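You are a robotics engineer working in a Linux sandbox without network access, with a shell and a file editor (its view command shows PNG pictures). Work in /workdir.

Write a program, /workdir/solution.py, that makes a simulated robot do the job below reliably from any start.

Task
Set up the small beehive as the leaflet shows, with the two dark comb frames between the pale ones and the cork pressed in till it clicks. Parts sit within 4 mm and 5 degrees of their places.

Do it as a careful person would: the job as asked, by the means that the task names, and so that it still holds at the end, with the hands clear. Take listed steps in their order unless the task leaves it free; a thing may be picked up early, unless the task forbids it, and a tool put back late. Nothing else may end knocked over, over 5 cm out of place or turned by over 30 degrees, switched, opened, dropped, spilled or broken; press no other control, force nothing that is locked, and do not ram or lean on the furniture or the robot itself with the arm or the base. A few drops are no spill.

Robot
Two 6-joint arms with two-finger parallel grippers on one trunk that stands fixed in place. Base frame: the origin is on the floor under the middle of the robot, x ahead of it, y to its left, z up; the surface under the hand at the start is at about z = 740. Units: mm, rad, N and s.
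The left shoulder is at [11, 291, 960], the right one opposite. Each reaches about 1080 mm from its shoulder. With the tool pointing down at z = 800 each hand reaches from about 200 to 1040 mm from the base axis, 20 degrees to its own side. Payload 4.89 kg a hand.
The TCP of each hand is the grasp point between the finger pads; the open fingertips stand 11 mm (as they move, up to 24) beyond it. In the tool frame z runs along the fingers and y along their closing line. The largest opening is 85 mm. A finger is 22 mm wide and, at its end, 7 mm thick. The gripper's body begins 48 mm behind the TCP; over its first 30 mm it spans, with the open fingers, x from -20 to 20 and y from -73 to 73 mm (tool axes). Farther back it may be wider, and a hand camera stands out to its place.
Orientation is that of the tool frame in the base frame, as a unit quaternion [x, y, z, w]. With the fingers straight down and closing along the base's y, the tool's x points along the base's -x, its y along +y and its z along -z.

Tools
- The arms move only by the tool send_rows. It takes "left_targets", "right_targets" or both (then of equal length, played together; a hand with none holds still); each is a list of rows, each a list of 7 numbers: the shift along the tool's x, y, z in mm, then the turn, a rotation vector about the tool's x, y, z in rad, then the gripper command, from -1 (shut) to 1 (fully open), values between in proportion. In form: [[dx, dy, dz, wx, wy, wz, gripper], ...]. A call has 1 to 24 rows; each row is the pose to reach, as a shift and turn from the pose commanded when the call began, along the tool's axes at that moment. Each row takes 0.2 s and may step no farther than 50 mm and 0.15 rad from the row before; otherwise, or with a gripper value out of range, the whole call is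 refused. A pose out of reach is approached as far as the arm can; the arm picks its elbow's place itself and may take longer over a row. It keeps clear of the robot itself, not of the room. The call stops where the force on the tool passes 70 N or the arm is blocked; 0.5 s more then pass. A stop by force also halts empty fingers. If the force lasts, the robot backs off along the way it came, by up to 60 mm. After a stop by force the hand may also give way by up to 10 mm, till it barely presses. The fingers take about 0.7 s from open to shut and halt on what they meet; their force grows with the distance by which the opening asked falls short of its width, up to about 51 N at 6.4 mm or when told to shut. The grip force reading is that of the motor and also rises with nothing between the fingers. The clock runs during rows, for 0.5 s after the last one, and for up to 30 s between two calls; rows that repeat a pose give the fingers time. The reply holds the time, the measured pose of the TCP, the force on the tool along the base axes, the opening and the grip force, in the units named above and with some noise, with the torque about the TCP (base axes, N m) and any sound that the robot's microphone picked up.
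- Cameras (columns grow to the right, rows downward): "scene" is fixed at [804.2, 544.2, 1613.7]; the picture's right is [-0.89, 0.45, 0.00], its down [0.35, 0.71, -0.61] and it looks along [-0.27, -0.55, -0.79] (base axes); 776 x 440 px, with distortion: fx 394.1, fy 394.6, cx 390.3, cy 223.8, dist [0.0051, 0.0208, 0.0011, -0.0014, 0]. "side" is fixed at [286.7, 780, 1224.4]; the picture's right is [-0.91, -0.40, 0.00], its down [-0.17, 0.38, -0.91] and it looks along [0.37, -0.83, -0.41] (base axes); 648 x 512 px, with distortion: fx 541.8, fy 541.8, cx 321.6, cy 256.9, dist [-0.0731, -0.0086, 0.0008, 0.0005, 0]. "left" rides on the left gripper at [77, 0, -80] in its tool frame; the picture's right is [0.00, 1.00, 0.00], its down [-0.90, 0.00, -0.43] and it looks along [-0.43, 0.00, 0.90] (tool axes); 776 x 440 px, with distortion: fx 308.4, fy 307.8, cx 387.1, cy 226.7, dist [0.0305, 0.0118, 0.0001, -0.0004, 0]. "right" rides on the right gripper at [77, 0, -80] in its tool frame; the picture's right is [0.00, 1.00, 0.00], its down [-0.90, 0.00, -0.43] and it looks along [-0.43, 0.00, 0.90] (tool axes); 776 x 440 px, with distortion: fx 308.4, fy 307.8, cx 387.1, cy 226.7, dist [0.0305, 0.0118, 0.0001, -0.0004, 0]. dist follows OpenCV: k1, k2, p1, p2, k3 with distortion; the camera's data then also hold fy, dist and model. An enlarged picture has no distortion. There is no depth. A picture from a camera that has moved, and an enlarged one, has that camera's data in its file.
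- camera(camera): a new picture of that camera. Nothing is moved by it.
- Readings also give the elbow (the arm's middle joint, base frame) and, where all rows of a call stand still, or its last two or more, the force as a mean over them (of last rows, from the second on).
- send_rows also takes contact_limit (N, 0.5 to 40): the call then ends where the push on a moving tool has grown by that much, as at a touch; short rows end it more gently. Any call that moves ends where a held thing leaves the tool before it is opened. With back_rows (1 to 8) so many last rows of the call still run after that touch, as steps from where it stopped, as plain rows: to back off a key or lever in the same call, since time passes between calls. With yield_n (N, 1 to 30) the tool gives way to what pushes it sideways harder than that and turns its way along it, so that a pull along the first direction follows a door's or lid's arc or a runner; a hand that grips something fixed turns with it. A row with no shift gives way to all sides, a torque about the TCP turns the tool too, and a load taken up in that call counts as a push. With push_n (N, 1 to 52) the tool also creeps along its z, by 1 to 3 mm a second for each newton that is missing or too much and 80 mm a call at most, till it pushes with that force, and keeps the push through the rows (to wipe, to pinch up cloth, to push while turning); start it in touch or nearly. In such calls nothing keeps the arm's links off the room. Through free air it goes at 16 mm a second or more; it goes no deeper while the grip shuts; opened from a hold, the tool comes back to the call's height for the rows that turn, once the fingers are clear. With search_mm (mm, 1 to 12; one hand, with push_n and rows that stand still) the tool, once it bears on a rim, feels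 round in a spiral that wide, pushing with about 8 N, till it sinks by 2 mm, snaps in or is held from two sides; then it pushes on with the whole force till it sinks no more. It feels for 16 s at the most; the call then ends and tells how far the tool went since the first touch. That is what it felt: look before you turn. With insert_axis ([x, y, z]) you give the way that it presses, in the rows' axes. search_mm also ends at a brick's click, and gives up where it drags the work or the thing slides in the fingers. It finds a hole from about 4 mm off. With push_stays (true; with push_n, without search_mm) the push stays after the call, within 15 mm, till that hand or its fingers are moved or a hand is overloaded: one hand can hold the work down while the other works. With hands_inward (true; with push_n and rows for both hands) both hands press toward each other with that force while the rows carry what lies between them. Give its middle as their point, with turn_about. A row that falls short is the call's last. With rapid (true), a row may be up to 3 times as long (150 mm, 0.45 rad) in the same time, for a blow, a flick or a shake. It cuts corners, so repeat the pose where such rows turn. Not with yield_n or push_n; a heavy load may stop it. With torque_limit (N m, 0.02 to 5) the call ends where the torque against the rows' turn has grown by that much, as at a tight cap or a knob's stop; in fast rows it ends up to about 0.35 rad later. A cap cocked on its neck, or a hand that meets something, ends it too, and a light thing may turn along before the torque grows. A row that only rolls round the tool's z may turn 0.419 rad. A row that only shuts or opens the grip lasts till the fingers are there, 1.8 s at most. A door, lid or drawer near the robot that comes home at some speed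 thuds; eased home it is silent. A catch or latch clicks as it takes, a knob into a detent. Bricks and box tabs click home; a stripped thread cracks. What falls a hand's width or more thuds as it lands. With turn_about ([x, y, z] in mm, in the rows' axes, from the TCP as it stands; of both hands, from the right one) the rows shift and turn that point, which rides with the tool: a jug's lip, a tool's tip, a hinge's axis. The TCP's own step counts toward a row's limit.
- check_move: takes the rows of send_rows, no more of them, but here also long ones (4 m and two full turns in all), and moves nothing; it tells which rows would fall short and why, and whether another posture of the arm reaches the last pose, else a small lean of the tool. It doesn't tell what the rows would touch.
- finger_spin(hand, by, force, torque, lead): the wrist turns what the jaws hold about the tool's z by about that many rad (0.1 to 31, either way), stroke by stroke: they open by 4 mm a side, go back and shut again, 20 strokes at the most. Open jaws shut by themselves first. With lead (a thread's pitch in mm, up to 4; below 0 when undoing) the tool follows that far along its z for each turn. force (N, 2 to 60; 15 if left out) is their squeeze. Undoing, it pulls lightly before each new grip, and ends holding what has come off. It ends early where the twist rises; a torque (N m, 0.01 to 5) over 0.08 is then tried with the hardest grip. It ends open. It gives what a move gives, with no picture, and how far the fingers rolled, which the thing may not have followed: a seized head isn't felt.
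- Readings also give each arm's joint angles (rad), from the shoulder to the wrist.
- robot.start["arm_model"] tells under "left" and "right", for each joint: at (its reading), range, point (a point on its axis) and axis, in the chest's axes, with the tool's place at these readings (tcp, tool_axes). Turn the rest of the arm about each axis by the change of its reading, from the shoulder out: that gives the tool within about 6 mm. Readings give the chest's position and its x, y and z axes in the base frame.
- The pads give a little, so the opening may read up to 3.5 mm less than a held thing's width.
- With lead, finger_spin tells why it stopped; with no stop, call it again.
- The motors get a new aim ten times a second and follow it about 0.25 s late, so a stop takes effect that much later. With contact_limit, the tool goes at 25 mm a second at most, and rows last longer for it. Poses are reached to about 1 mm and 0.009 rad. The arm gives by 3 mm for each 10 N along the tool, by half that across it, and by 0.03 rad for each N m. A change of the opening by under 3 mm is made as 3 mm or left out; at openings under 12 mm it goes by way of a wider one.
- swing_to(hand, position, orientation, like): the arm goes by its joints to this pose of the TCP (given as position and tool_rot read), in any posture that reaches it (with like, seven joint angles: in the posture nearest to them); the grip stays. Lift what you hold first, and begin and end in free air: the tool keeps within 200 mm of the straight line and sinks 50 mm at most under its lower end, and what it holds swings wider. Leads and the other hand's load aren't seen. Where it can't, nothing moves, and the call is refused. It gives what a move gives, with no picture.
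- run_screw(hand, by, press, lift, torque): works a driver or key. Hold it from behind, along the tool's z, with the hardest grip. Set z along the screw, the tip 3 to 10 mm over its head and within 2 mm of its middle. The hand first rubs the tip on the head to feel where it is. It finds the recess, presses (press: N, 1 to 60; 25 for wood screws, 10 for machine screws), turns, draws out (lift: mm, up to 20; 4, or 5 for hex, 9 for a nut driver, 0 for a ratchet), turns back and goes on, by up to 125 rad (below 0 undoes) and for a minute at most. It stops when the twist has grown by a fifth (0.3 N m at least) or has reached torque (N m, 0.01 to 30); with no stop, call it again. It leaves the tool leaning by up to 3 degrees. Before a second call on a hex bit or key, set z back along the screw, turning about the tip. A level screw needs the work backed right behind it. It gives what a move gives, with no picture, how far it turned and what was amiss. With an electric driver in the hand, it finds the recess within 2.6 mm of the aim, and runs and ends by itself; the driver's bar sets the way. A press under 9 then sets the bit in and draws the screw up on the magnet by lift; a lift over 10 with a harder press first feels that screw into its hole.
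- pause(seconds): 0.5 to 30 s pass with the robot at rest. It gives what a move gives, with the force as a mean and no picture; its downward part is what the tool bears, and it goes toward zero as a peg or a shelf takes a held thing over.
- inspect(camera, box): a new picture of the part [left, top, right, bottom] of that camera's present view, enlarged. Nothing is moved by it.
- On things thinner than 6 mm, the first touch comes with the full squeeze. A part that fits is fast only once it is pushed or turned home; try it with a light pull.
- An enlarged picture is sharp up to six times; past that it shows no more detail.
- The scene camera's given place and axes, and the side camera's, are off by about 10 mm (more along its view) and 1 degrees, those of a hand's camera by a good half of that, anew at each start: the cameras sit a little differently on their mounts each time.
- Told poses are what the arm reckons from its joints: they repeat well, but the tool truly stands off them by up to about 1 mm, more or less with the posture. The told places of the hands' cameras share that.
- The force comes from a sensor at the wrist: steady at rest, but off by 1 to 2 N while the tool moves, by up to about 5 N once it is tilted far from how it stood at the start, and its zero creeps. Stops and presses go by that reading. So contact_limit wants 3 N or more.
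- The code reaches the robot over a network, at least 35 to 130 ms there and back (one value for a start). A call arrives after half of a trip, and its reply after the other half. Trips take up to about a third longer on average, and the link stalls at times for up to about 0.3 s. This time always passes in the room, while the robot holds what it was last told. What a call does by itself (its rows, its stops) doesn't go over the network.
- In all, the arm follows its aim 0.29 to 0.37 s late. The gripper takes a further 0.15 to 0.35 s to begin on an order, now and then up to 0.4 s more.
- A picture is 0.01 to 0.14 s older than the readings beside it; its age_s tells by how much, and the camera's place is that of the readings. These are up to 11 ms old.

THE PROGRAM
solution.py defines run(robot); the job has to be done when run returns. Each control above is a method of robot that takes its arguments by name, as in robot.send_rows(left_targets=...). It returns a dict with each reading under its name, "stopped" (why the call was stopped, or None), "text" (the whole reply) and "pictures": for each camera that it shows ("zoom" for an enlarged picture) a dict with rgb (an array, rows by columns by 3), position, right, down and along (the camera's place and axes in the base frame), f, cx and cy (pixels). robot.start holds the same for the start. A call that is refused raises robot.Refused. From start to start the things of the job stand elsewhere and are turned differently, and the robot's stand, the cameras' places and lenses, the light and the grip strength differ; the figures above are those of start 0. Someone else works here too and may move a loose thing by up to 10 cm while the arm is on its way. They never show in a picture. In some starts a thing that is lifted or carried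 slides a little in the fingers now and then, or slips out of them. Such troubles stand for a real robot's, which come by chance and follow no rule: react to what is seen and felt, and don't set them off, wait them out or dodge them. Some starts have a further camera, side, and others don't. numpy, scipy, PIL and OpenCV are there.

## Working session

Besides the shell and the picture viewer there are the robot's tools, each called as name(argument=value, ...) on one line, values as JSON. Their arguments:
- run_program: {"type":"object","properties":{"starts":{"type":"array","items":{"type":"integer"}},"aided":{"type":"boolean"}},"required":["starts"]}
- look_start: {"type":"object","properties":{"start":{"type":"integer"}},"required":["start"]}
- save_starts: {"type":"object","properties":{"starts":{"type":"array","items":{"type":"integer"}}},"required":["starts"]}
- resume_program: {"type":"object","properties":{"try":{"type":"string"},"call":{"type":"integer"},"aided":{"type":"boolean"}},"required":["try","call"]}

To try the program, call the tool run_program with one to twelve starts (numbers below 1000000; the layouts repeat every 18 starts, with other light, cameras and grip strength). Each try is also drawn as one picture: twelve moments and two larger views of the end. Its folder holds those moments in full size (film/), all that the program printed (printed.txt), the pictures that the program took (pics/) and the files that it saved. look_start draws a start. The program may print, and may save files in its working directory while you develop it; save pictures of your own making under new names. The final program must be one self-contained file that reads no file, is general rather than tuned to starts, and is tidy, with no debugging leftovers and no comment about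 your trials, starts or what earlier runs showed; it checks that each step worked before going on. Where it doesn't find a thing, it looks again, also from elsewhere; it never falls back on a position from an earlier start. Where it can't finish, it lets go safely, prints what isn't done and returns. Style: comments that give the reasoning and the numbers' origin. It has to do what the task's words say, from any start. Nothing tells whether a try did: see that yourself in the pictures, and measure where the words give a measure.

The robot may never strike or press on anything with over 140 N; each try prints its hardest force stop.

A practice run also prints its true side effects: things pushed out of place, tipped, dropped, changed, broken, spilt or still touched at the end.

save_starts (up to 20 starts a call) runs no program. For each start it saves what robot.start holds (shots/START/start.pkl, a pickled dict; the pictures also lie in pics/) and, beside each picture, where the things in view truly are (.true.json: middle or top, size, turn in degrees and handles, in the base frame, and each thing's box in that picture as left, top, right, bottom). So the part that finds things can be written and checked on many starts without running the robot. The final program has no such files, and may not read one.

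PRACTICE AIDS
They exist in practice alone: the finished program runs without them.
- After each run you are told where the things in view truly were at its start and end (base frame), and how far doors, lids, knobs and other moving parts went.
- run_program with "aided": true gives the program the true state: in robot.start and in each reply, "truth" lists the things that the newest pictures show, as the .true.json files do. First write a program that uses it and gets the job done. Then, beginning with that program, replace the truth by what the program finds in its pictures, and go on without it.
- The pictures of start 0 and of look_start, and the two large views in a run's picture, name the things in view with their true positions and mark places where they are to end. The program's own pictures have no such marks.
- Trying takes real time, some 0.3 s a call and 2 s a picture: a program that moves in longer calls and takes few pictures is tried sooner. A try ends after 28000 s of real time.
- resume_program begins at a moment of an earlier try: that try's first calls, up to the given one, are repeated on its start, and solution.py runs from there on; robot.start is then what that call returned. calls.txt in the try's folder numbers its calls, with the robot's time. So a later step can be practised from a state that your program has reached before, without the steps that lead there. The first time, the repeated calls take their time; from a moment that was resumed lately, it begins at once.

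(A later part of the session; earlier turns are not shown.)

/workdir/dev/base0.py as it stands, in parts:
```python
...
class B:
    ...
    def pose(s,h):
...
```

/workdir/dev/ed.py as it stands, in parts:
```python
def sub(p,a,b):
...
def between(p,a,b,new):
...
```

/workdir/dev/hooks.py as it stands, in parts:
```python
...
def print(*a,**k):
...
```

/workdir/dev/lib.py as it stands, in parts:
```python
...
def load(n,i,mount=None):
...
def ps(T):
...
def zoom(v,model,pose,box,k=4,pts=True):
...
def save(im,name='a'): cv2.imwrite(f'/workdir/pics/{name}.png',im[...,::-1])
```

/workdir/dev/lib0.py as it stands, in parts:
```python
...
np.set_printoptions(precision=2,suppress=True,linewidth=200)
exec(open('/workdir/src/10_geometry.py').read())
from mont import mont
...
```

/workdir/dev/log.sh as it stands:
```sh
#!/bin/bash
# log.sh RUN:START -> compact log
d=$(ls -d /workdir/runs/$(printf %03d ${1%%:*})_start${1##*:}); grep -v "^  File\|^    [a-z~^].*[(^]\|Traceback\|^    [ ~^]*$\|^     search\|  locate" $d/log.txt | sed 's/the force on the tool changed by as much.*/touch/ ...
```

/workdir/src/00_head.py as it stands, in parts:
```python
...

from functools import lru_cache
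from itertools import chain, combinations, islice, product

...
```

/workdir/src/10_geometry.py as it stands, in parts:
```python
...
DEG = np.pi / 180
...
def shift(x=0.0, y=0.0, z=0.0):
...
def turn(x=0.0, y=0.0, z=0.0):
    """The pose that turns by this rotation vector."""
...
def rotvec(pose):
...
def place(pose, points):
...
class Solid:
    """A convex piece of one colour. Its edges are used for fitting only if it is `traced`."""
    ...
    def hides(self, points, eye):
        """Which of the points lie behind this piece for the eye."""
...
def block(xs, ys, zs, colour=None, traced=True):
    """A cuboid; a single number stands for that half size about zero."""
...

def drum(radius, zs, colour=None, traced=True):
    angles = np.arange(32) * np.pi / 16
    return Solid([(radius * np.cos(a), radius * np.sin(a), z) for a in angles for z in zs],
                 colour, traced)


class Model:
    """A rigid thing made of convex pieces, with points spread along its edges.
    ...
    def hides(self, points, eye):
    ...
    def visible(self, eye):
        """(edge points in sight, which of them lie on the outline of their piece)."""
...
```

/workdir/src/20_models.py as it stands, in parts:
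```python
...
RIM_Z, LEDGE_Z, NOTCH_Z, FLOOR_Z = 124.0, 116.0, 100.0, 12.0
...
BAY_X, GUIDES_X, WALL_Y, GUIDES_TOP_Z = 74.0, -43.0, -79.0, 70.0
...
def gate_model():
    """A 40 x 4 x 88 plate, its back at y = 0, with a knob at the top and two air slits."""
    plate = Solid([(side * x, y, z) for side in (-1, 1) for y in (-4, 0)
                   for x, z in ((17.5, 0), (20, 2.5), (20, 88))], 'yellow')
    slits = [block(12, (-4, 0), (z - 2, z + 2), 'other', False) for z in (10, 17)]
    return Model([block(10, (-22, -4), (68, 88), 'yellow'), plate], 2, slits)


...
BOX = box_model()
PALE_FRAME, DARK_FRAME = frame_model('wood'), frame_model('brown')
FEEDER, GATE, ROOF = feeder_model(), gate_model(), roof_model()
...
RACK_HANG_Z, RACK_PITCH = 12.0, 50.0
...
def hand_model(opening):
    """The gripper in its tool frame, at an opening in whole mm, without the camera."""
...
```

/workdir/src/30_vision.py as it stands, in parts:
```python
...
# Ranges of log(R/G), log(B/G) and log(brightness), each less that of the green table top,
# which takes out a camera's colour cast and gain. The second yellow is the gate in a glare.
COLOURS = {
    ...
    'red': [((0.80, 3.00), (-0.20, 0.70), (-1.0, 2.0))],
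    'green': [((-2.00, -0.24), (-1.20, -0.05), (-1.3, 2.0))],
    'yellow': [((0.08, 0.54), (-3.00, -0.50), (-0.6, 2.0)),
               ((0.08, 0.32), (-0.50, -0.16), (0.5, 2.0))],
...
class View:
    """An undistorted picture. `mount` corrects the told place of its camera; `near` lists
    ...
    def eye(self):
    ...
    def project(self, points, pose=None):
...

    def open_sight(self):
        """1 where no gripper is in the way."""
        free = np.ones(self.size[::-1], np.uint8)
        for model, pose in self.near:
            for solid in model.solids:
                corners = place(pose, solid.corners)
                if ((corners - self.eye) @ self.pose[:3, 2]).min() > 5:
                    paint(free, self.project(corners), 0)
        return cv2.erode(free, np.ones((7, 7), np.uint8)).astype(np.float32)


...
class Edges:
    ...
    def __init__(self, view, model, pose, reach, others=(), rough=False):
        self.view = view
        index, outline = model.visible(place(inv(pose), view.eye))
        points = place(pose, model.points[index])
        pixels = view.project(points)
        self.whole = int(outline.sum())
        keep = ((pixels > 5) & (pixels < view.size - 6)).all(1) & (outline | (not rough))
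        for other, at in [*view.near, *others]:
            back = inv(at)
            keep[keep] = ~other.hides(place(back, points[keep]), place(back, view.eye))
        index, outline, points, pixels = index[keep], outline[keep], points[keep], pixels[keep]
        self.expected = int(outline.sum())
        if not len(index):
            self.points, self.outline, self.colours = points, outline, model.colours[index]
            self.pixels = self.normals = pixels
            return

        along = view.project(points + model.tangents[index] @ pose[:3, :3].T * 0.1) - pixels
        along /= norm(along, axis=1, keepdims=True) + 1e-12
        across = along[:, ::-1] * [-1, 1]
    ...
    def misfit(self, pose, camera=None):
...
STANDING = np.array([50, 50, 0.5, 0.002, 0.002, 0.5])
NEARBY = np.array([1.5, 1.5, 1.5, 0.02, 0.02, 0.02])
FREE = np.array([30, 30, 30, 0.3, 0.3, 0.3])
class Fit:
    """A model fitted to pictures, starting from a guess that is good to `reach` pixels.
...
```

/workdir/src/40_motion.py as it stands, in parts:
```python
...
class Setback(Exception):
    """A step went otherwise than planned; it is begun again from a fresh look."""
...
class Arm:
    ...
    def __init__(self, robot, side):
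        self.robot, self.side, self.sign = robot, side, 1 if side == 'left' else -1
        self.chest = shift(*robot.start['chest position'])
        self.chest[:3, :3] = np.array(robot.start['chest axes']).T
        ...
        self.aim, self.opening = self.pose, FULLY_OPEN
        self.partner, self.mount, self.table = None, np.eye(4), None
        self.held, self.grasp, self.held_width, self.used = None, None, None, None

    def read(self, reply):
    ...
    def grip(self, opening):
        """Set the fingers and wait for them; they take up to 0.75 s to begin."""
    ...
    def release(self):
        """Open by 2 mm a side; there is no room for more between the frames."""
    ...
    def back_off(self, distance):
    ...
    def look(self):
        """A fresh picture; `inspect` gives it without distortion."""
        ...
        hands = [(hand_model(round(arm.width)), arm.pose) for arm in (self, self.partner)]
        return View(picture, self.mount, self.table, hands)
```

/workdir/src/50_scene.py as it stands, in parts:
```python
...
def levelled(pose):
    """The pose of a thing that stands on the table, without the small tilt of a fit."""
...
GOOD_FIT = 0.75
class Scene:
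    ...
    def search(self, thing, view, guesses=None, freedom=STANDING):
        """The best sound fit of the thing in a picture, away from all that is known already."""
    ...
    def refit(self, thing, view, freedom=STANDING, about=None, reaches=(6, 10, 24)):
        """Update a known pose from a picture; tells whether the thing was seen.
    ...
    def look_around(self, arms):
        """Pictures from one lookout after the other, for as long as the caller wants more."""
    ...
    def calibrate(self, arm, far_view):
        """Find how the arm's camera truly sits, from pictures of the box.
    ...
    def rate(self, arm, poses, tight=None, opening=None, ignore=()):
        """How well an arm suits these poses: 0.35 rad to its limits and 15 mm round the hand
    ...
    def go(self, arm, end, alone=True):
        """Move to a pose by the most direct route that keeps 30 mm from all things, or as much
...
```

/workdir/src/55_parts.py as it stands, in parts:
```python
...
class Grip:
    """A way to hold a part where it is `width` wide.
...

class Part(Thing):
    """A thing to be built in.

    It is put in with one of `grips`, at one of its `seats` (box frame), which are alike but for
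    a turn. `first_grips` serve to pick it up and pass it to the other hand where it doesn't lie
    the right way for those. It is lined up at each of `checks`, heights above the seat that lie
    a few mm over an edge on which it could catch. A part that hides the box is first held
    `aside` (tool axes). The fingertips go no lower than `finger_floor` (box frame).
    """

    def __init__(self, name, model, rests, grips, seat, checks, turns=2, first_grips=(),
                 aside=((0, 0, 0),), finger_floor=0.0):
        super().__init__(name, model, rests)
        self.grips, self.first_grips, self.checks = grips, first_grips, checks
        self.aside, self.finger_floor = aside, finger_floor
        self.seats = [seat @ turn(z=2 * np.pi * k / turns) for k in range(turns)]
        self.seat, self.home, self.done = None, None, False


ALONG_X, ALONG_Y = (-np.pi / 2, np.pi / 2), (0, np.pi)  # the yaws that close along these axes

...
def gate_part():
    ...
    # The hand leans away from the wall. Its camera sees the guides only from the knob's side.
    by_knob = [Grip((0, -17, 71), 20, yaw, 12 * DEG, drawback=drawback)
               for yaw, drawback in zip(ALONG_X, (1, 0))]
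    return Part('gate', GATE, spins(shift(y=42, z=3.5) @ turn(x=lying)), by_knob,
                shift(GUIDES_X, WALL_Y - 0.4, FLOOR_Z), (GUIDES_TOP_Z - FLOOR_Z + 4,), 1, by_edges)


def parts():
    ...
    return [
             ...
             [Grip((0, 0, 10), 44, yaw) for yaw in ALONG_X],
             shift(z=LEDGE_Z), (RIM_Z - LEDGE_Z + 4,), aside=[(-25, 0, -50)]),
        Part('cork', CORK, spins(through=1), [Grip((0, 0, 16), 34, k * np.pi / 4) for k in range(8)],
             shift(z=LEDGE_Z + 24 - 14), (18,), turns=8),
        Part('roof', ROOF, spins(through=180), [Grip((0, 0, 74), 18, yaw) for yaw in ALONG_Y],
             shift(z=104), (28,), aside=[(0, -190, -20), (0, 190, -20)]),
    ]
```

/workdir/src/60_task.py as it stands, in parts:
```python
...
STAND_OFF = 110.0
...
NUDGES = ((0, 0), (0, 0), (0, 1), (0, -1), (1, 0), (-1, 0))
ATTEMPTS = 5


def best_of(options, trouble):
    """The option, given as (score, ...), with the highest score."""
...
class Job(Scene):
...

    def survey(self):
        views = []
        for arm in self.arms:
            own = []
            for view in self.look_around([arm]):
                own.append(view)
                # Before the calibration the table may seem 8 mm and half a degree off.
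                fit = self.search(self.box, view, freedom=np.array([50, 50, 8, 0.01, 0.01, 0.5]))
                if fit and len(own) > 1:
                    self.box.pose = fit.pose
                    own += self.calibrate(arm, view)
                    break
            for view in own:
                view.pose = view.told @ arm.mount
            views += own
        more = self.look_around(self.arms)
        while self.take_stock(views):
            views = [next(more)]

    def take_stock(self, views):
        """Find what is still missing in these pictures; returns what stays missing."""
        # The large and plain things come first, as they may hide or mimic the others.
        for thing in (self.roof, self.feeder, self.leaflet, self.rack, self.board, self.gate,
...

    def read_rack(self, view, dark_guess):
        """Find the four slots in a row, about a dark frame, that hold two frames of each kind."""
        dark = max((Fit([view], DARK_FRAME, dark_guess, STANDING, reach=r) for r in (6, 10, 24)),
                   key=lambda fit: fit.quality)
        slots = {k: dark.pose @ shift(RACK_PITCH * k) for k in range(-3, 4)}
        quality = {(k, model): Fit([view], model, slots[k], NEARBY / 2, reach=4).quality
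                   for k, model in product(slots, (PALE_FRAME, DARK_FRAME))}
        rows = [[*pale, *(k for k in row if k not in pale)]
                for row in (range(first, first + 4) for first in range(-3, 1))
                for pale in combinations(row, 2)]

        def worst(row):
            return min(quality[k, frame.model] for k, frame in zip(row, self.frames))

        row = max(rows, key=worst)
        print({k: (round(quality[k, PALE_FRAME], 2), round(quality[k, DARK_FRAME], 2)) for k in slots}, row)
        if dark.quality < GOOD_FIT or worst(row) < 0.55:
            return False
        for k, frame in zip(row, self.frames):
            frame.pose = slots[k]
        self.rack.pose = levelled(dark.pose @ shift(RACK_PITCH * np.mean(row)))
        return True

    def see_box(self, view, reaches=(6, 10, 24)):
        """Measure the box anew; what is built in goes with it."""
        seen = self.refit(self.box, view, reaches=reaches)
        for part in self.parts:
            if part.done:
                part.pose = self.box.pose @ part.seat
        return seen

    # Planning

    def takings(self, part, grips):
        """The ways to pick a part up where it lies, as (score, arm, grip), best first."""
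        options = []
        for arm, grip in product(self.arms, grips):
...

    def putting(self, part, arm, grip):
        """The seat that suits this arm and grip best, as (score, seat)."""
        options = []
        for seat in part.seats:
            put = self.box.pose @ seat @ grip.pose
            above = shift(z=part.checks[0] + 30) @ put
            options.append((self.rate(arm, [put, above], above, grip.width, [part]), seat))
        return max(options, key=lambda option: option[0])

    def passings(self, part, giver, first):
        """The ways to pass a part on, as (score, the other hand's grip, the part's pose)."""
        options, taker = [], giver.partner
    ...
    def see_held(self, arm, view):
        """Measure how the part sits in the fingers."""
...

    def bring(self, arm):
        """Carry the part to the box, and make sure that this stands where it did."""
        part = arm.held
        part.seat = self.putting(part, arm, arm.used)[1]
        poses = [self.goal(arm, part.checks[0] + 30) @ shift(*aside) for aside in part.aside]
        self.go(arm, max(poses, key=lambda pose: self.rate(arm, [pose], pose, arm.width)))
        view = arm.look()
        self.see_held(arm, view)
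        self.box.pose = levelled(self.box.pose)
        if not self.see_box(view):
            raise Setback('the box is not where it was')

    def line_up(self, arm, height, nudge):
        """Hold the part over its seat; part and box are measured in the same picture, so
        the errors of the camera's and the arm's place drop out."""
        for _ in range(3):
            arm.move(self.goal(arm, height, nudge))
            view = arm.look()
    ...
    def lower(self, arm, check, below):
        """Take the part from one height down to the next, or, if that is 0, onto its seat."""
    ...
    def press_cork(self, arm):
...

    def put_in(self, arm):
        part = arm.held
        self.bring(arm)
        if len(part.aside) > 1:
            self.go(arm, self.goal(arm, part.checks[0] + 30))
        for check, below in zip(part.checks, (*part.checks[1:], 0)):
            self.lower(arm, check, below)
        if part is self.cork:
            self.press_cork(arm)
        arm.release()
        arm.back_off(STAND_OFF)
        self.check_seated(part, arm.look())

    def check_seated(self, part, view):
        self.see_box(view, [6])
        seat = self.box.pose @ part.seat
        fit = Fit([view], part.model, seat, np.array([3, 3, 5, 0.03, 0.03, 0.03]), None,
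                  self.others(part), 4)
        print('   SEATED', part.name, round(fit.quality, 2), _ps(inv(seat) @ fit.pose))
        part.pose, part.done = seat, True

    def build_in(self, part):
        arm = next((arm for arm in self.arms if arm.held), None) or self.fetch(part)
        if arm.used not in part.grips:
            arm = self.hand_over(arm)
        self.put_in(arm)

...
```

View /workdir/start0/pics/000_scene.png

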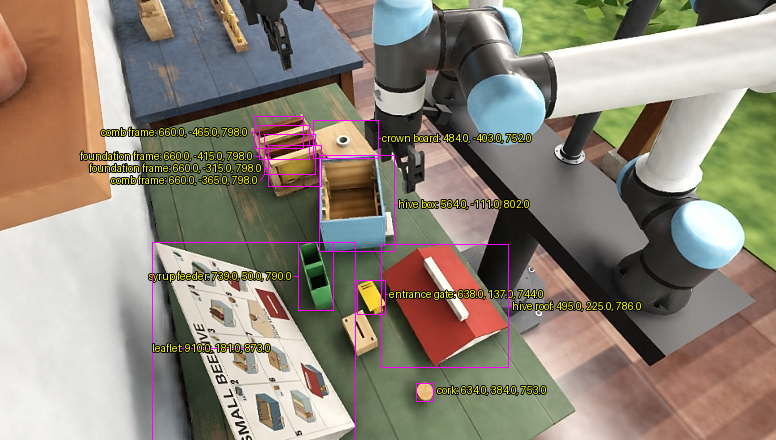

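```bash
cd /workdir && cat > dev/t9.py <<'E'
exec(open('/workdir/dev/lib.py').read())
V=[load('11:8',i) for i in range(7,13)]
ims=[]
for v in (V[0],V[1],V[2],V[3],V[4],V[5]):
    c=v.project(place(v.d['poses']['gate'],[0,-12,76])).astype(int)
    r=45 if v.n in(7,11) else 60
    im=zoom(v,GATE,v.d['poses']['gate'],(c[0]-r,c[1]-r,c[0]+r,c[1]+r),4,False)
    ims.append(cv2.resize(im,(480,480),interpolation=cv2.INTER_CUBIC))
save(np.vstack([np.hstack(ims[:3]),np.hstack(ims[3:])]))
E
python3 dev/t9.py
```

```text
(no output)
```

View /workdir/pics/a.png

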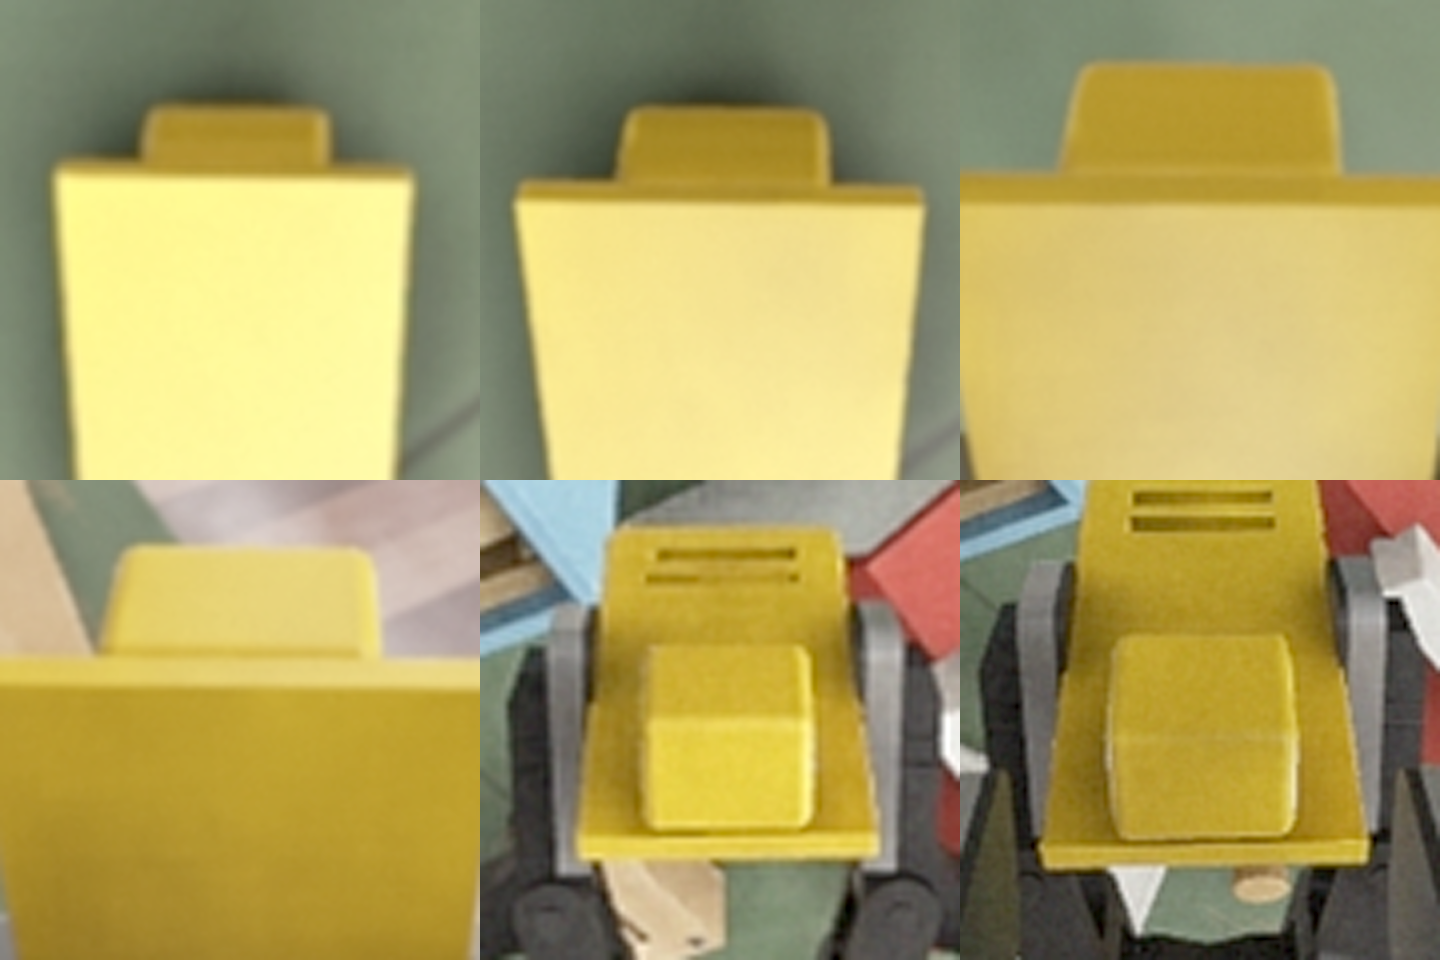

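```bash
cd /workdir && cat > dev/t6.py <<'E'
exec(open('/workdir/dev/lib.py').read())
def rounded(xs,ys,zs,r,colour):
    ball=np.array([d for d in product((-1,0,1),repeat=3) if any(d)],float); ball/=norm(ball,axis=1,keepdims=True)
    core=np.array(list(product(*[(a+r,b-r) for a,b in (xs,ys,zs)])))
    return Solid((core[:,None]+r*ball).reshape(-1,3),colour)
def gm(kx,ky,k0,k1,px,c,r):
    plate = Solid([(side * x, y, z) for side in (-1, 1) for y in (-4, 0) for x, z in ((px-c, 0), (px, c), (px, 88))], 'yellow')
    return Model([rounded((-kx,kx), (-ky, -2), (k0, k1),r, 'yellow'), plate], 2)
V=[load('11:8',i) for i in range(7,13)]
for v in V: v.near=v.near+[(hand_model(round(w)),p) for s,p,w in v.d['hands'] if s!=v.side]
def cost(p,show=False):
    m=gm(*p); c=[]
    for v in V:
        f=Fit([v],m,v.d['poses']['gate'],FREE/5,reach=6)
        e=f.edges[0]; r=e.misfit(f.pose)[e.outline]; c.append((np.minimum(r**2,2).sum()+2*(e.expected-len(r)))/e.expected)
        if show: print(f'q{f.quality:.2f} n{f.support} rms {c[-1]**.5:.2f}',ps(f.pose),'tilt',np.arccos(f.pose[2,2])/DEG,'lowest',place(f.pose,m.solids[0].corners)[:,2].min(),place(f.pose,m.solids[1].corners)[:,2].min(),(inv(v.tool)@f.pose)[:3,3])
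    return np.mean(c)
p=np.array([11,22,68,86,20,2.5,2.]); best=cost(p); print(best)
for step in (1,0.5):
    for k in (2,3,1,0,5,6,2,3):
        for d in (step,-step):
            while True:
                q=p.copy(); q[k]+=d
                if q[5]<.3 or q[6]<.3: break
                c=cost(q)
                if c<best: best,p=c,q
                else: break
    print(p,best)
cost(p,True)
m=gm(*p); ims=[]
for v,b in ((V[2],(300,155,450,365)),(V[5],(310,130,460,340))):
    ims.append(zoom(v,m,Fit([v],m,v.d['poses']['gate'],FREE/5,reach=6).pose,b,4))
save(np.hstack(ims))
E
python3 dev/t6.py
```

```text
0.3887235669632147
[11.  22.  68.  88.  20.   2.5  2. ] 0.1691880272348442
[11.  22.5 69.  88.  20.   3.   2. ] 0.15463555835146578
q0.95 n138 rms 0.42 (606.5,562.9,745.1 h50.8 t47.1,57.4) tilt 74.23895760261082 lowest 742.6382516093121 741.106885551664 [-39.49  -1.63 133.11]
q1.00 n146 rms 0.22 (606.1,562.9,743.6 h50.8 t47.2,57.7) tilt 74.53524533687511 lowest 740.8384037173463 739.7188701785317 [-42.55  -0.35  59.78]
q0.93 n128 rms 0.45 (605.4,562.6,793.1 h51.1 t47.1,58.2) tilt 74.84486699485285 lowest 789.9480838819002 789.2333771740705 [-43.21  -0.12  23.76]
q0.93 n127 rms 0.47 (544.0,40.7,924.0 h-30.3 t14.2,-8.1) tilt 16.335525493934437 lowest 984.4329808452885 922.8372097814471 [-43.52  -0.17  24.44]
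q0.99 n160 rms 0.37 (545.0,41.5,923.4 h-31.1 t13.7,-8.3) tilt 16.005056598233523 lowest 984.1029654036732 922.325300650964 [ -1.69  -0.49 208.29]
q0.98 n157 rms 0.38 (544.6,41.2,924.1 h-30.4 t13.6,-8.1) tilt 15.848401927209306 lowest 984.8934166389731 923.0054214483222 [ -1.39  -0.65 132.17]
```

View /workdir/pics/a.png

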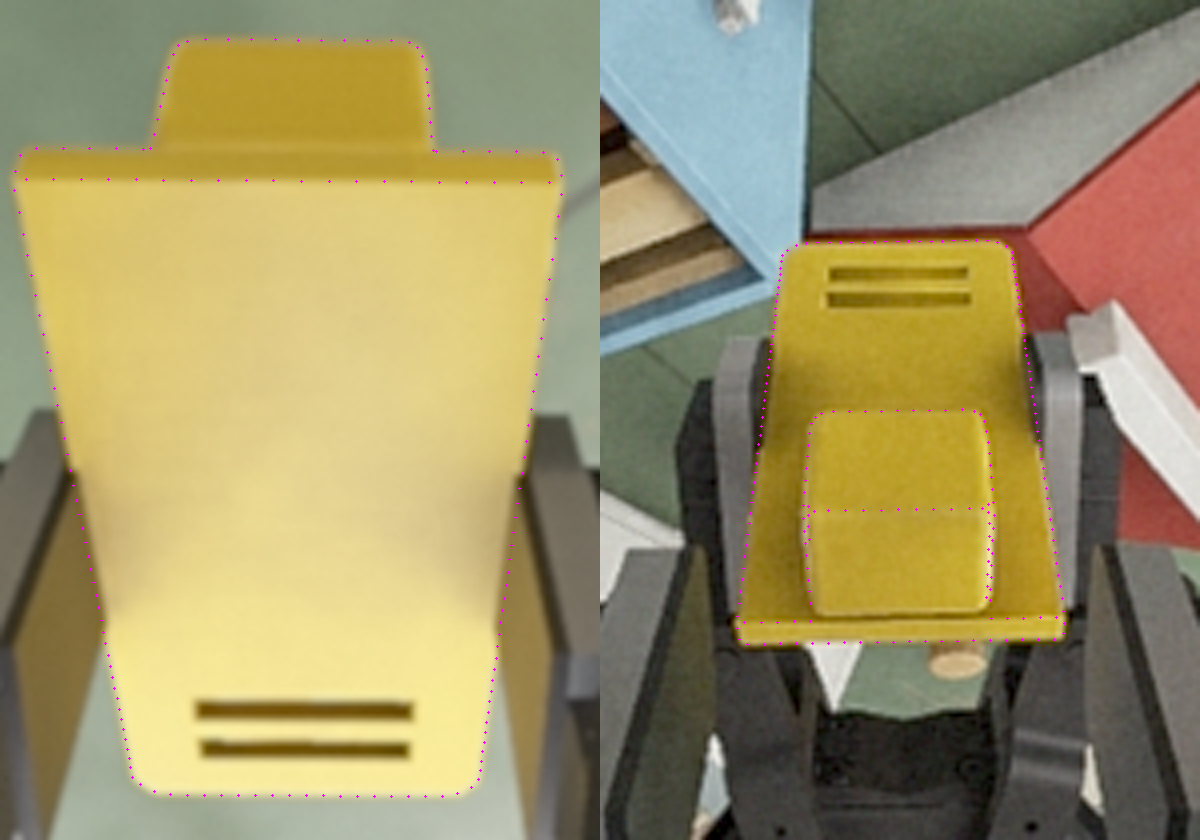

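```bash
cd /workdir && cat > /tmp/e1.py <<'E'
exec(open('dev/ed.py').read())
sub('src/00_head.py','from functools import','from copy import copy\nfrom functools import')
sub('src/10_geometry.py','def drum(','''def rounded(xs, ys, zs, radius, colour):
    """A cuboid with rounded edges."""
    ball = np.array([d / norm(d) for d in np.array(list(product((-1, 0, 1), repeat=3))) if d.any()])
    core = np.array(list(product(*[(low + radius, high - radius) for low, high in (xs, ys, zs)])))
    return Solid((core[:, None] + radius * ball).reshape(-1, 3), colour)


def drum(''')
sub('src/20_models.py',"((17.5, 0), (20, 2.5), (20, 88))","((17, 0), (20, 3), (20, 88))")
sub('src/20_models.py',"block(10, (-22, -4), (68, 88), 'yellow')","rounded((-11, 11), (-22.3, -2), (68.5, 88), 2, 'yellow')")
sub('src/30_vision.py',"""    'green': [((-2.00, -0.24), (-1.20, -0.05), (-1.3, 2.0))],
""","""    'green': [((-2.00, -0.24), (-1.20, -0.05), (-1.3, 2.0)),
              ((-0.24, 0.05), (-0.60, -0.22), (-0.6, 0.6))],
""")
sub('src/30_vision.py',"""The second yellow is the gate in a glare.""","""The second green is the feeder where it
# mirrors wood, the second yellow the gate in a glare.""")
sub('src/30_vision.py','''    def open_sight(self):''','''    def shows(self, model, pose, others):
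        """(the model's edge points that are in the picture and not hidden, which of them lie on
        its outline, how many points its whole outline has)."""
        index, outline = model.visible(place(inv(pose), self.eye))
        points = place(pose, model.points[index])
        pixels = self.project(points)
        keep = ((pixels > 5) & (pixels < self.size - 6)).all(1)
        for other, at in [*self.near, *others]:
            back = inv(at)
            keep[keep] = ~other.hides(place(back, points[keep]), place(back, self.eye))
        return index[keep], outline[keep], int(outline.sum())

    def open_sight(self):''')
between('src/30_vision.py',"        index, outline = model.visible(place(inv(pose), view.eye))","        self.expected =","""        index, outline, self.whole = view.shows(model, pose, others)
        if rough:
            index, outline = index[outline], outline[outline]
        points = place(pose, model.points[index])
        pixels = view.project(points)
""")
sub('src/40_motion.py','''        return View(picture, self.mount, self.table, hands)
''','''        self.view = View(picture, self.mount, self.table, hands)
        self.camera = inv(self.pose) @ self.view.told
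        return self.view

    def foresee(self, pose, opening):
        """The camera's field of view as it would be at a pose; the picture in it is stale."""
        view = copy(self.view)
        view.pose, view.near = pose @ self.camera @ self.mount, [(hand_model(round(opening)), pose)]
        return view
''')
sub('src/40_motion.py',"""        self.partner, self.mount, self.table = None, np.eye(4), None
""","""        self.partner, self.mount = None, np.eye(4)
        self.table, self.view, self.camera = None, None, None
""")
E
cat dev/ed.py; python3 /tmp/e1.py; grep -n "self.expected" -B8 -A4 src/30_vision.py | head -40
```

```text
def sub(p,a,b):
    p='/workdir/src/'+p if '/' not in p else p
    s=open(p).read(); assert s.count(a)==1,(p,s.count(a),a); open(p,'w').write(s.replace(a,b,1))
def between(p,a,b,new):
    p='/workdir/src/'+p if '/' not in p else p
    s=open(p).read(); assert s.count(a)==1,(p,s.count(a),a); i=s.index(a); j=s.index(b,i+1) if b else len(s); open(p,'w').write(s[:i]+new+s[j:])
111-
112-    def __init__(self, view, model, pose, reach, others=(), rough=False):
113-        self.view = view
114-        index, outline, self.whole = view.shows(model, pose, others)
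115-        if rough:
116-            index, outline = index[outline], outline[outline]
117-        points = place(pose, model.points[index])
118-        pixels = view.project(points)
119:        self.expected = int(outline.sum())
120-        if not len(index):
121-            self.points, self.outline, self.colours = points, outline, model.colours[index]
122-            self.pixels = self.normals = pixels
123-            return
```

```bash
cd /workdir && dev/log.sh 9:13 | grep -n "fetch\|grasp\|Setback\|STOP" | cut -c1-150 | tail -32; ls runs/009_start13 | grep -v "^v\|state"; tail -5 runs/009_start13/calls.txt | cut -c1-300
```

```text
50:[34 t111] fetch first pale frame
59:     grasp [  0.2   0.3 108.7] axis tilt [ 0.95 -0.08] width 22.1
66:     grasp [ -0.4    0.21 108.75] axis tilt [ 0.07 -0.01] width 22.1  vs seat [ -1.29  -0.22 141.39] [0.85 0.45 0.06]
73:     grasp [ -0.81  -0.18 109.01] axis tilt [0.62 0.1 ] width 22.1  vs seat [ -0.03   0.28 111.16] [-0.25  0.1   0.01]
82:     grasp [ -0.36  -0.75 113.29] axis tilt [0.24 0.22] width 22.1  vs seat [-1.15  0.19 23.03] [ 0.23  0.23 -0.17]
85:     grasp [ -0.48  -0.85 113.25] axis tilt [0.23 0.37] width 22.1  vs seat [ 0.29 -0.05 26.79] [-0.14  0.02 -0.14]
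93:[60 t158] fetch second pale frame
101:     grasp [  0.57  -0.06 104.85] axis tilt [ 0.94 -0.18] width 22.1
106:     grasp [ -0.29   0.12 104.86] axis tilt [ 0.23 -0.14] width 22.1  vs seat [ -0.61  -0.07 142.15] [0.86 0.14 0.16]
111:     grasp [ -0.25   0.06 105.38] axis tilt [ 0.16 -0.01] width 22.1  vs seat [ -0.27   0.81 111.56] [ 0.36 -0.02  0.21]
119:     grasp [  0.01  -0.27 105.04] axis tilt [0.08 0.13] width 22.1  vs seat [ 0.03  0.37 27.2 ] [ 0.1  -0.05 -0.15]
121:     #80 right {'cl': 5} rows 19 asked [-0.06  0.19 31.17] at [543.9, -63.1, 864.8] F [-0.8, 0.5, 1.6] T [-0.08, 0.04, 0.02] w 22.1 STOP stopped i
127:[83 t196] fetch first dark frame
135:     grasp [ -0.74   0.02 106.13] axis tilt [ 0.58 -0.05] width 22.1
140:     grasp [ -0.56  -0.07 105.77] axis tilt [0.51 0.07] width 22.1  vs seat [ -0.21   0.73 142.42] [ 0.22  0.33 -0.22]
147:     grasp [ -0.16  -0.18 105.54] axis tilt [0.33 0.04] width 22.1  vs seat [ -0.19  -0.12 112.04] [-0.1   0.01  0.27]
157:     grasp [  0.8   -0.42 104.83] axis tilt [-0.3   0.06] width 22.1  vs seat [-0.19  0.23 27.53] [0.55 0.04 0.21]
159:     #103 right {'cl': 5} rows 19 asked [ 0.09  0.27 31.69] at [535.7, -134.3, 864.4] F [-1.0, 0.1, 1.5] T [-0.04, -0.12, 0.02] w 22.1 STOP stoppe
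165:[106 t235] fetch second dark frame
173:     grasp [ -0.89  -0.51 106.18] axis tilt [0.53 0.11] width 22.1
180:     grasp [ -0.78  -0.44 106.  ] axis tilt [0.47 0.13] width 22.1  vs seat [  0.21  -0.61 141.65] [-0.08  0.21 -0.08]
187:     grasp [ -0.2   -0.5  105.49] axis tilt [0.3  0.15] width 22.1  vs seat [  0.06   0.57 112.02] [ 0.13  0.27 -0.06]
195:     grasp [  0.18   0.03 105.01] axis tilt [-0.33  0.09] width 22.1  vs seat [ 0.56  1.11 27.48] [ 0.72 -0.27  0.03]
197:     #126 right {'cl': 5} rows 19 asked [ 0.17 -0.09 31.56] at [538.8, -101.3, 864.8] F [0.0, 0.2, 0.1] T [-0.05, -0.03, 0.01] w 22.1 STOP stopped
203:[129 t274] fetch feeder
218:     grasp [ -0.36  -0.8  107.64] axis tilt [-0.24  0.03] width 12.2
222:     #141 left {} rows 15 asked [205.41 -90.36  -3.16] at [676.0, 19.7, 1020.5] F [0.2, -0.1, 0.2] T [0.04, 0.03, -0.01] w 0.0 STOP stopped in row
223:<run_path>.Setback: the feeder slipped out of the fingers
calls.txt
film
film.png
log.txt
pics
printed.txt
solution.py
137 290.4 s send_rows
138 292.0 s send_rows
139 292.0 s inspect
140 294.4 s send_rows
141 296.3 s send_rows
```

```bash
cd /workdir && cat > /tmp/e2.py <<'E'
exec(open('dev/ed.py').read())
between('src/55_parts.py','class Part(Thing):','ALONG_X, ALONG_Y =','''class Part(Thing):
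    """A thing to be built in.

    It is put in with one of `grips`, at one of its `seats` (box frame), which are alike but for
    a turn. `first_grips` serve to pick it up and pass it to the other hand where it doesn't lie
    the right way for those. It is lined up at each of `checks`, heights above the seat that lie
    a few mm over an edge on which it could catch, and is carried to `entry` (box axes) from the
    first of them. The fingertips go no lower than `finger_floor` (box frame).
    """

    def __init__(self, name, model, rests, grips, seat, checks, turns=2, first_grips=(),
                 entry=(0, 0, 30), finger_floor=0.0):
        super().__init__(name, model, rests)
        self.grips, self.first_grips, self.checks = grips, first_grips, checks
        self.entry, self.finger_floor = shift(*entry) @ shift(z=checks[0]), finger_floor
        self.seats = [seat @ turn(z=2 * np.pi * k / turns) for k in range(turns)]
        self.seat, self.home, self.done = None, None, False


''')
sub('src/55_parts.py',"Grip((0, -17, 71), 20, yaw","Grip((0, -17, 71), 22, yaw")
sub('src/55_parts.py',"""                shift(GUIDES_X, WALL_Y - 0.4, FLOOR_Z), (GUIDES_TOP_Z - FLOOR_Z + 4,), 1, by_edges)""",
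"""                shift(GUIDES_X, WALL_Y - 0.3, FLOOR_Z), (GUIDES_TOP_Z - FLOOR_Z + 4,), 1, by_edges,
                entry=(0, -20, 15))""")
sub('src/55_parts.py',"(RIM_Z - LEDGE_Z + 4,), aside=[(-25, 0, -50)]),","(RIM_Z - LEDGE_Z + 4,)),")
sub('src/55_parts.py',"shift(z=104), (28,), aside=[(0, -190, -20), (0, 190, -20)]),","shift(z=104), (28,)),")
sub('src/55_parts.py',"Grip((0, 0, 16), 34,","Grip((0, 0, 17), 34,")

f='src/60_task.py'
sub(f,'''ATTEMPTS = 5
''','''# Where a part hides the box, it is first held so far aside and up (box axes) for a look.
GLANCES = [(0, 0, 0)] + [(far * np.cos(a), far * np.sin(a), 20) for far in (50, 110, 190)
                         for a in np.arange(8) * np.pi / 4]
ATTEMPTS = 5
''')
between(f,'    def survey(self):','    def take_stock','''    def survey(self):
        views = []
        for arm in self.arms:
            own = []
            for view in self.look_around([arm]):
                own.append(view)
                # Before the calibration the table may seem 8 mm and half a degree off.
                fit = self.search(self.box, view, freedom=np.array([50, 50, 8, 0.01, 0.01, 0.5]))
                if fit and len(own) > 1:
                    self.box.pose = fit.pose
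                    own += self.calibrate(arm, view)
                    break
            else:
                raise Setback(f'the {arm.side} hand does not find the box')
            for view in own:
                view.pose = view.told @ arm.mount
            views += own
        for batch in chain([views], ([view] for view in self.look_around(self.arms))):
            if not self.take_stock(batch):
                break

''')
between(f,'    def read_rack(','    # Planning','''    def read_rack(self, view, dark_guess):
        """Find four slots in a row, about a dark frame, that hold the frames not yet taken."""
        dark = max((Fit([view], DARK_FRAME, dark_guess, STANDING, reach=r) for r in (6, 10, 24)),
                   key=lambda fit: fit.quality)
        slots = {k: dark.pose @ shift(RACK_PITCH * k) for k in range(-3, 4)}
        quality = {(k, model): Fit([view], model, slots[k], NEARBY / 2, reach=4).quality
                   for k, model in product(slots, (PALE_FRAME, DARK_FRAME))}
        frames = [frame for frame in self.frames if frame.home is None]
        worst, first, taken = max(
            (min(quality[k, frame.model] for k, frame in zip(taken, frames)), first, taken)
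            for first in range(-3, 1) for taken in permutations(range(first, first + 4), len(frames)))
        if dark.quality < GOOD_FIT or worst < 0.55:
            return False
        for k, frame in zip(taken, frames):
            frame.pose = slots[k]
        self.rack.pose = levelled(dark.pose @ shift(RACK_PITCH * (first + 1.5)))
        return True

    def see_box(self, view, reaches=(6, 10, 24)):
        """Measure the box anew, as far as it is in sight; what is built in goes with it."""
        seen = self.refit(self.box, view, reaches=reaches)
        if not seen and view.shows(BOX, self.box.pose, self.others(self.box))[1].sum() > 30:
            raise Setback('the box is not where it was')
        for part in self.parts:
            if part.done:
                part.pose = self.box.pose @ part.seat

    def box_sight(self, arm, part, pose, grip):
        """How well the camera would see the box past a part that is held at `pose`, from 0 to 1.
        It takes edges both along and across the box to place it; 12 points of each are ample."""
        others = [(t.model, pose if t is part else t.pose) for t in self.things
                  if t is part or (t.pose is not None and t is not self.box)]
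        index, outline, _ = arm.foresee(pose @ grip.pose, grip.width).shows(BOX, self.box.pose, others)
        return min(1, abs(BOX.tangents[index[outline], :2]).sum(0).min() / 12)

''')
sub('src/00_head.py','chain, combinations, islice, product','chain, islice, permutations, product')
between(f,'    def putting(','    def passings','''    def putting(self, part, arm, grip):
        """The seat that suits this arm and grip best, as (score, seat)."""
        options = []
        for seat in part.seats:
            put, above = self.box.pose @ seat, self.box.pose @ part.entry @ seat
            score = self.rate(arm, [put @ grip.pose, above @ grip.pose], above @ grip.pose,
                              grip.width, [part])
            options.append((score + self.box_sight(arm, part, above, grip) / 2, seat))
        return max(options, key=lambda option: option[0])

''')
between(f,'    def bring(','    def line_up','''    def bring(self, arm):
        """Carry the part to the box, and make sure that this stands where it did."""
        part = arm.held
        part.seat = self.putting(part, arm, arm.used)[1]
        options = []
        for glance in GLANCES:
            aside = self.box.pose @ shift(*glance) @ part.entry @ part.seat
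            pose = aside @ inv(arm.grasp)
            options.append((self.rate(arm, [pose], pose, arm.width) - norm(glance) / 200
                            + 3 * self.box_sight(arm, part, aside, arm.used), pose))
        self.go(arm, *best_of(options, f'the {arm.side} arm does not reach the box'))
        view = arm.look()
        self.see_held(arm, view)
        self.see_box(view)
        self.go(arm, self.box.pose @ part.entry @ part.seat @ inv(arm.grasp))

''')
between(f,'    def put_in(','    def build_in','''    def put_in(self, arm):
        part = arm.held
        self.bring(arm)
        for check, below in zip(part.checks, (*part.checks[1:], 0)):
            self.lower(arm, check, below)
        if part is self.cork:
            self.press_cork(arm)
        arm.release()
        arm.back_off(STAND_OFF)
        self.check_seated(arm, part)

    def check_seated(self, arm, part):
        """Two pictures, 80 mm apart, tell the part's height as well as its place."""
        views = [arm.look()]
        sides = [arm.pose @ shift(y=side) for side in (-80, 80)]
        self.go(arm, max(sides, key=lambda pose: self.rate(arm, [pose], pose, arm.width)))
        views.append(arm.look())
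        for view in views:
            self.see_box(view, [6])
        seat = self.box.pose @ part.seat
        fit = Fit(views, part.model, seat, 2 * NEARBY, None, self.others(part), 4)
        top = (0, 0, part.model.high[2])
        print('   SEATED', part.name, round(fit.quality, 2), place(inv(seat) @ fit.pose, top) - top, rotvec(inv(seat) @ fit.pose) / DEG)
        part.pose, part.done = seat, True

''')
E
python3 /tmp/e2.py && sed -i "s/^    J=Job(robot); _load(\(.*\))$/    J=Job(robot); _load(\1); [a.look() for a in J.arms]/" dev/resume.sh && grep -n "J=Job" dev/resume.sh && dev/resume.sh 11:8 171
```

```text
14:    J=Job(robot); _load(J,_p.loads(_z.decompress(_b64.b64decode('{b}')))); [a.look() for a in J.arms]
011_start8
1573 solution.py
```

resume_program(try="011_start8", call=171, aided=true)

```text
start 8: the program ran to its end; ended at 523 s after 95 calls; force stops 0; side effects: none; picture: runs/012_start8/film.png
truly, at the start (base frame, mm): hive box middle [662.0, -22.0, 802.0], turned -94.0 degrees; foundation frame middle [710.0, -215.0, 798.0], turned -90.0 degrees; comb frame middle [710.0, -265.0, 798.0], turned -90.0 degrees; comb frame middle [710.0, -365.0, 798.0], turned -90.0 degrees; foundation frame middle [710.0, -315.0, 798.0], turned -90.0 degrees; syrup feeder middle [778.0, 186.0, 790.0], turned 17.0 degrees; entrance gate middle [641.0, 534.0, 744.0], turned 51.0 degrees; crown board middle [533.0, -314.0, 752.0], turned -98.0 degrees; hive roof middle [567.0, 285.0, 786.0], turned -89.0 degrees; cork middle [791.0, 521.0, 753.0], turned 77.0 degrees; leaflet middle [959.0, 294.0, 873.0], turned -82.0 degrees
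truly, at the end (base frame, mm): hive box middle [661.0, -21.0, 802.0], turned -95.0 degrees; foundation frame middle [671.0, -50.0, 806.0], turned -95.0 degrees; comb frame middle [674.0, -15.0, 806.0], turned -95.0 degrees; comb frame middle [678.0, 20.0, 806.0], turned -95.0 degrees; foundation frame middle [680.0, 56.0, 806.0], turned -95.0 degrees; syrup feeder middle [668.0, -97.0, 802.0], turned -95.0 degrees; entrance gate middle [587.0, 29.0, 796.0], turned -95.0 degrees; crown board middle [673.0, -21.0, 868.0], turned -95.0 degrees; hive roof middle [672.0, -22.0, 894.0], turned -95.0 degrees; cork middle [673.0, -21.0, 882.0], turned 69.0 degrees
END calls 266 pics 32 sim 523.1 real 521 cpu 13
```

```bash
cd /workdir && dev/log.sh 12:8 230 | grep -v "^     v[0-9]* [A-Z]* q" 
```

```text
[173 t0] hand_over left
[173 t0] go left (542.7,39.7,974.6 h-120.5 t79.3,135.0)
     grasp [-43.47  -0.15  24.15] axis tilt [55.42 -0.36] width 40.0
[176 t357] close_in right gate  
[176 t357] go right (494.5,-45.7,1105.4 h-120.1 t-87.5,-151.0)
     #182 right {'cl': 6} rows 8 asked [-0.02  0.03 28.06] at [520.7, 1.4, 1008.0] F [0.4, 1.2, -0.8] T [-0.13, 0.05, 0.01] w 39.6   
     grasp [-1.84 -0.17 97.14] axis tilt [-11.74   0.63] width 22.1
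[186 t373] put_in right
[186 t373] bring right
[186 t373] go right (556.8,29.4,922.6 h176.2 t-178.2,11.7)
[186 t373] go left (600.0,470.0,1150.0 h90.0 t0.0,-180.0)
     grasp [-1.66 -0.45 96.75] axis tilt [-11.69   0.79] width 22.1  vs seat [  0.37 -20.63  77.16] [-0.01 -0.07 -0.33]
[190 t385] go right (558.4,28.7,923.2 h176.3 t-178.0,11.3)
[191 t387] lower right 62.0 0
[191 t387] line_up right 62.0 [0 0]
     grasp [-1.27 -0.12 97.07] axis tilt [-11.87   0.58] width 22.1  vs seat [-0.07 -0.93 61.23] [-0.32 -0.07  0.13]
     #194 right {'cl': 5} rows 24 asked [13.03 -0.61 62.66] at [577.8, 27.3, 846.8] F [-0.4, 0.7, 0.1] T [-0.1, -0.38, -0.25] w 22.1 STOP stopped in row 24 (right hand): touch
   lowered gate True 0.4 lowest -4
[196 t398] check_seated right gate
[197 t398] go right (550.6,-52.5,953.3 h176.5 t-178.2,10.8)
   SEATED gate 0.93 [-0.18  0.83 -1.29] [-2.44 -0.72  1.06]
[199 t400] fetch crown board
   plan right (-0.0,0.0,32.1 h90.0 t0.0,-180.0) 62.0 0.0
[199 t400] close_in right crown board 
[199 t400] go right (533.8,-314.4,882.6 h171.8 t178.2,-25.6)
     #205 right {'cl': 6} rows 7 asked [ 0.06 -0.   27.8 ] at [532.9, -313.9, 772.1] F [0.2, 0.5, 0.1] T [-0.07, 0.03, 0.01] w 62.4   
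     grasp [ 0.27 -0.29 32.48] axis tilt [-0.28 -0.04] width 43.9
[208 t413] put_in right
[208 t413] bring right
[208 t413] go right (679.3,28.2,950.3 h175.6 t179.3,-13.8)
     grasp [ 0.53  0.09 32.25] axis tilt [-0.1  -0.02] width 43.9  vs seat [50.64  1.13 61.44] [-0.33 -0.04 -0.01]
[211 t418] go right (675.6,-22.2,929.7 h175.6 t179.3,-13.7)
[212 t420] lower right 12.0 0
[212 t420] line_up right 12.0 [0 0]
     grasp [ 0.55 -0.1  32.34] axis tilt [-0.1   0.01] width 43.9  vs seat [ 0.13 -0.09 11.87] [ 0.05  0.24 -0.05]
     #215 right {'cl': 5} rows 11 asked [ 0.24 -0.06 16.16] at [675.2, -21.7, 888.0] F [0.5, 0.3, 1.2] T [-0.15, 0.17, 0.01] w 43.9 STOP stopped in row 11 (right hand): touch
   lowered crown board True 0.4 lowest -4
[217 t429] check_seated right crown board
[218 t429] go right (668.4,-101.6,998.3 h175.6 t179.4,-13.7)
   SEATED crown board 0.99 [ 0.5  -0.12 -0.14] [-0.09  0.02  0.  ]
[220 t431] fetch cork
   plan left (-0.0,0.0,40.3 h180.0 t-180.0,0.0) 52.0 0.0
[220 t431] close_in left cork 
[220 t431] go left (790.2,521.5,890.3 h-173.0 t178.6,21.8)
[220 t431] go right (600.0,-470.0,1150.0 h-90.0 t-0.0,-180.0)
     #227 left {'cl': 6} rows 8 asked [ 0.29 -0.09 28.17] at [790.2, 520.6, 780.6] F [-0.4, -0.4, 0.3] T [0.06, -0.05, 0.01] w 52.4   
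     grasp [-1.6  -0.19 42.93] axis tilt [ 1.53 -0.17] width 33.1
[230 t449] put_in left
[230 t449] bring left
[230 t449] go left (674.1,-22.0,956.4 h175.9 t179.3,-12.7)
     grasp [-1.48 -0.18 42.83] axis tilt [ 1.26 -0.34] width 33.1  vs seat [ 0.81 -0.17 47.76] [0.05 0.33 0.32]
[233 t455] go left (673.9,-22.2,956.3 h175.8 t179.2,-13.3)
[233 t455] lower left 18 0
[233 t455] line_up left 18 [0 0]
     grasp [-1.17 -0.29 42.41] axis tilt [ 1.16 -0.46] width 33.1  vs seat [ 0.28  0.14 18.09] [ 0.38  0.25 -0.32]
     #236 left {'cl': 5} rows 15 asked [-0.46 -0.02 22.38] at [675.0, -22.0, 910.0] F [-0.6, -0.3, 1.8] T [0.05, -0.07, 0.01] w 33.1 STOP stopped in row 14 (left hand): touch
   lowered cork True 2.2 lowest -4
[236 t461] press_cork left
     #237 left {'push_n': 48, 'search_mm': 3} rows 3 asked [ 0.  0. -0.] at [672.8, -20.4, 910.1] F [-5.6, -5.7, 10.4] T [-0.02, -0.02, 0.0] w 33.1   
time: 478.6
left_position: [672.8, -20.4, 910.1]
left_tool_rot: [0.043, 0.999, -0.006, -0.008]
left_ft_force: [-5.6, -5.7, 10.4]
left_mean force: [0.27, -1.52, 7.9]
left_ft_torque: [-0.02, -0.02, 0.0]
left_gripper_width: 33.1
left_grasp_force: 55.6
left_joint angles: [0.438, 0.705, 0.0, 1.208, 1.902, 1.553, 0.353]
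left_elbow: [306.0, 296.9, 1284.0]
right_position: [600.9, -471.0, 1149.5]
right_tool_rot: [0.708, -0.706, -0.001, -0.002]
right_ft_force: [0.1, 0.2, -0.1]
right_mean force: [0.44, 0.85, -0.28]
right_ft_torque: [-0.04, 0.0, 0.01]
right_gripper_width: 48.0
right_grasp_force: 0.1
right_joint angles: [-0.344, 0.082, 0.0, 1.47, 1.552, 1.566, -1.92]
right_elbow: [95.1, -424.9, 1384.0]
left joints allow a turn about the tool's z of: [3.316, -2.618]
the left tool went since the first touch: [-2.0, 1.8, -0.1]
chest position: [-0.3, -0.3, 960.0]
chest axes: [[1.0, 0.0, 0.0004], [0.0, 1.0, 0.0001], [-0.0004, -0.0001, 1.0]] dict_keys(['stopped', 'text', 'time', 'left_position', 'left_tool_rot', 'left_ft_force', 'left_mean force', 'left_ft_torque', 'left_gripper_width', 'lef
     grasp [-1.09 -0.03 42.17] axis tilt [ 1.22 -0.36] width 33.1  vs seat [-1.55  1.77  2.52] [-0.48 -0.17 -1.12]
[240 t483] check_seated left cork
[241 t483] go left (680.9,62.9,1014.8 h176.1 t179.2,-12.2)
   SEATED cork 1.0 [-0.44  0.56  1.21] [-0.92 -0.65  3.22]
[243 t485] fetch roof
   plan left (0.0,-0.0,98.4 h-0.0 t-180.0,0.0) 36.0 0.0
[243 t485] close_in left roof 
[243 t485] go left (565.5,284.1,948.8 h90.9 t-2.8,179.9)
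     #249 left {'cl': 6} rows 7 asked [-0.04 -0.08 27.97] at [567.0, 285.4, 839.0] F [0.1, -0.9, -0.2] T [0.13, 0.02, 0.0] w 36.8   
     grasp [ 0.11 -0.3  98.59] axis tilt [-0.16 -0.06] width 18.0
[252 t499] put_in left
[252 t499] bring left
[252 t499] go left (563.4,-12.4,1019.9 h85.2 t15.2,179.2)
     grasp [ 0.1  -0.12 98.76] axis tilt [-0.16  0.  ] width 18.0  vs seat [ -0.5  110.42  79.03] [0.01 0.37 0.18]
[255 t504] go left (672.1,-21.3,1001.2 h85.2 t15.0,179.1)
[257 t508] lower left 28 0
[257 t508] line_up left 28 [0 0]
     grasp [-0.14 -0.2  98.74] axis tilt [-0.05 -0.07] width 18.0  vs seat [ 0.24 -0.29 28.36] [-0.16 -0.07 -0.08]
     #260 left {'cl': 5} rows 23 asked [ 0.1   0.1  58.13] at [672.9, -21.8, 947.3] F [-0.3, -0.5, -2.2] T [0.1, -0.03, 0.02] w 18.0 STOP stopped in row 13 (left hand): touch
   lowered roof True 4.2 lowest -30
[262 t517] check_seated left roof
[263 t517] go left (591.7,-13.9,1056.7 h85.1 t15.5,179.2)
   SEATED roof 0.97 [-0.03  0.4   3.78] [ 0.19  0.31 -0.22]
[265 t519] go left (600.0,470.0,1150.0 h90.0 t0.0,-180.0)
```

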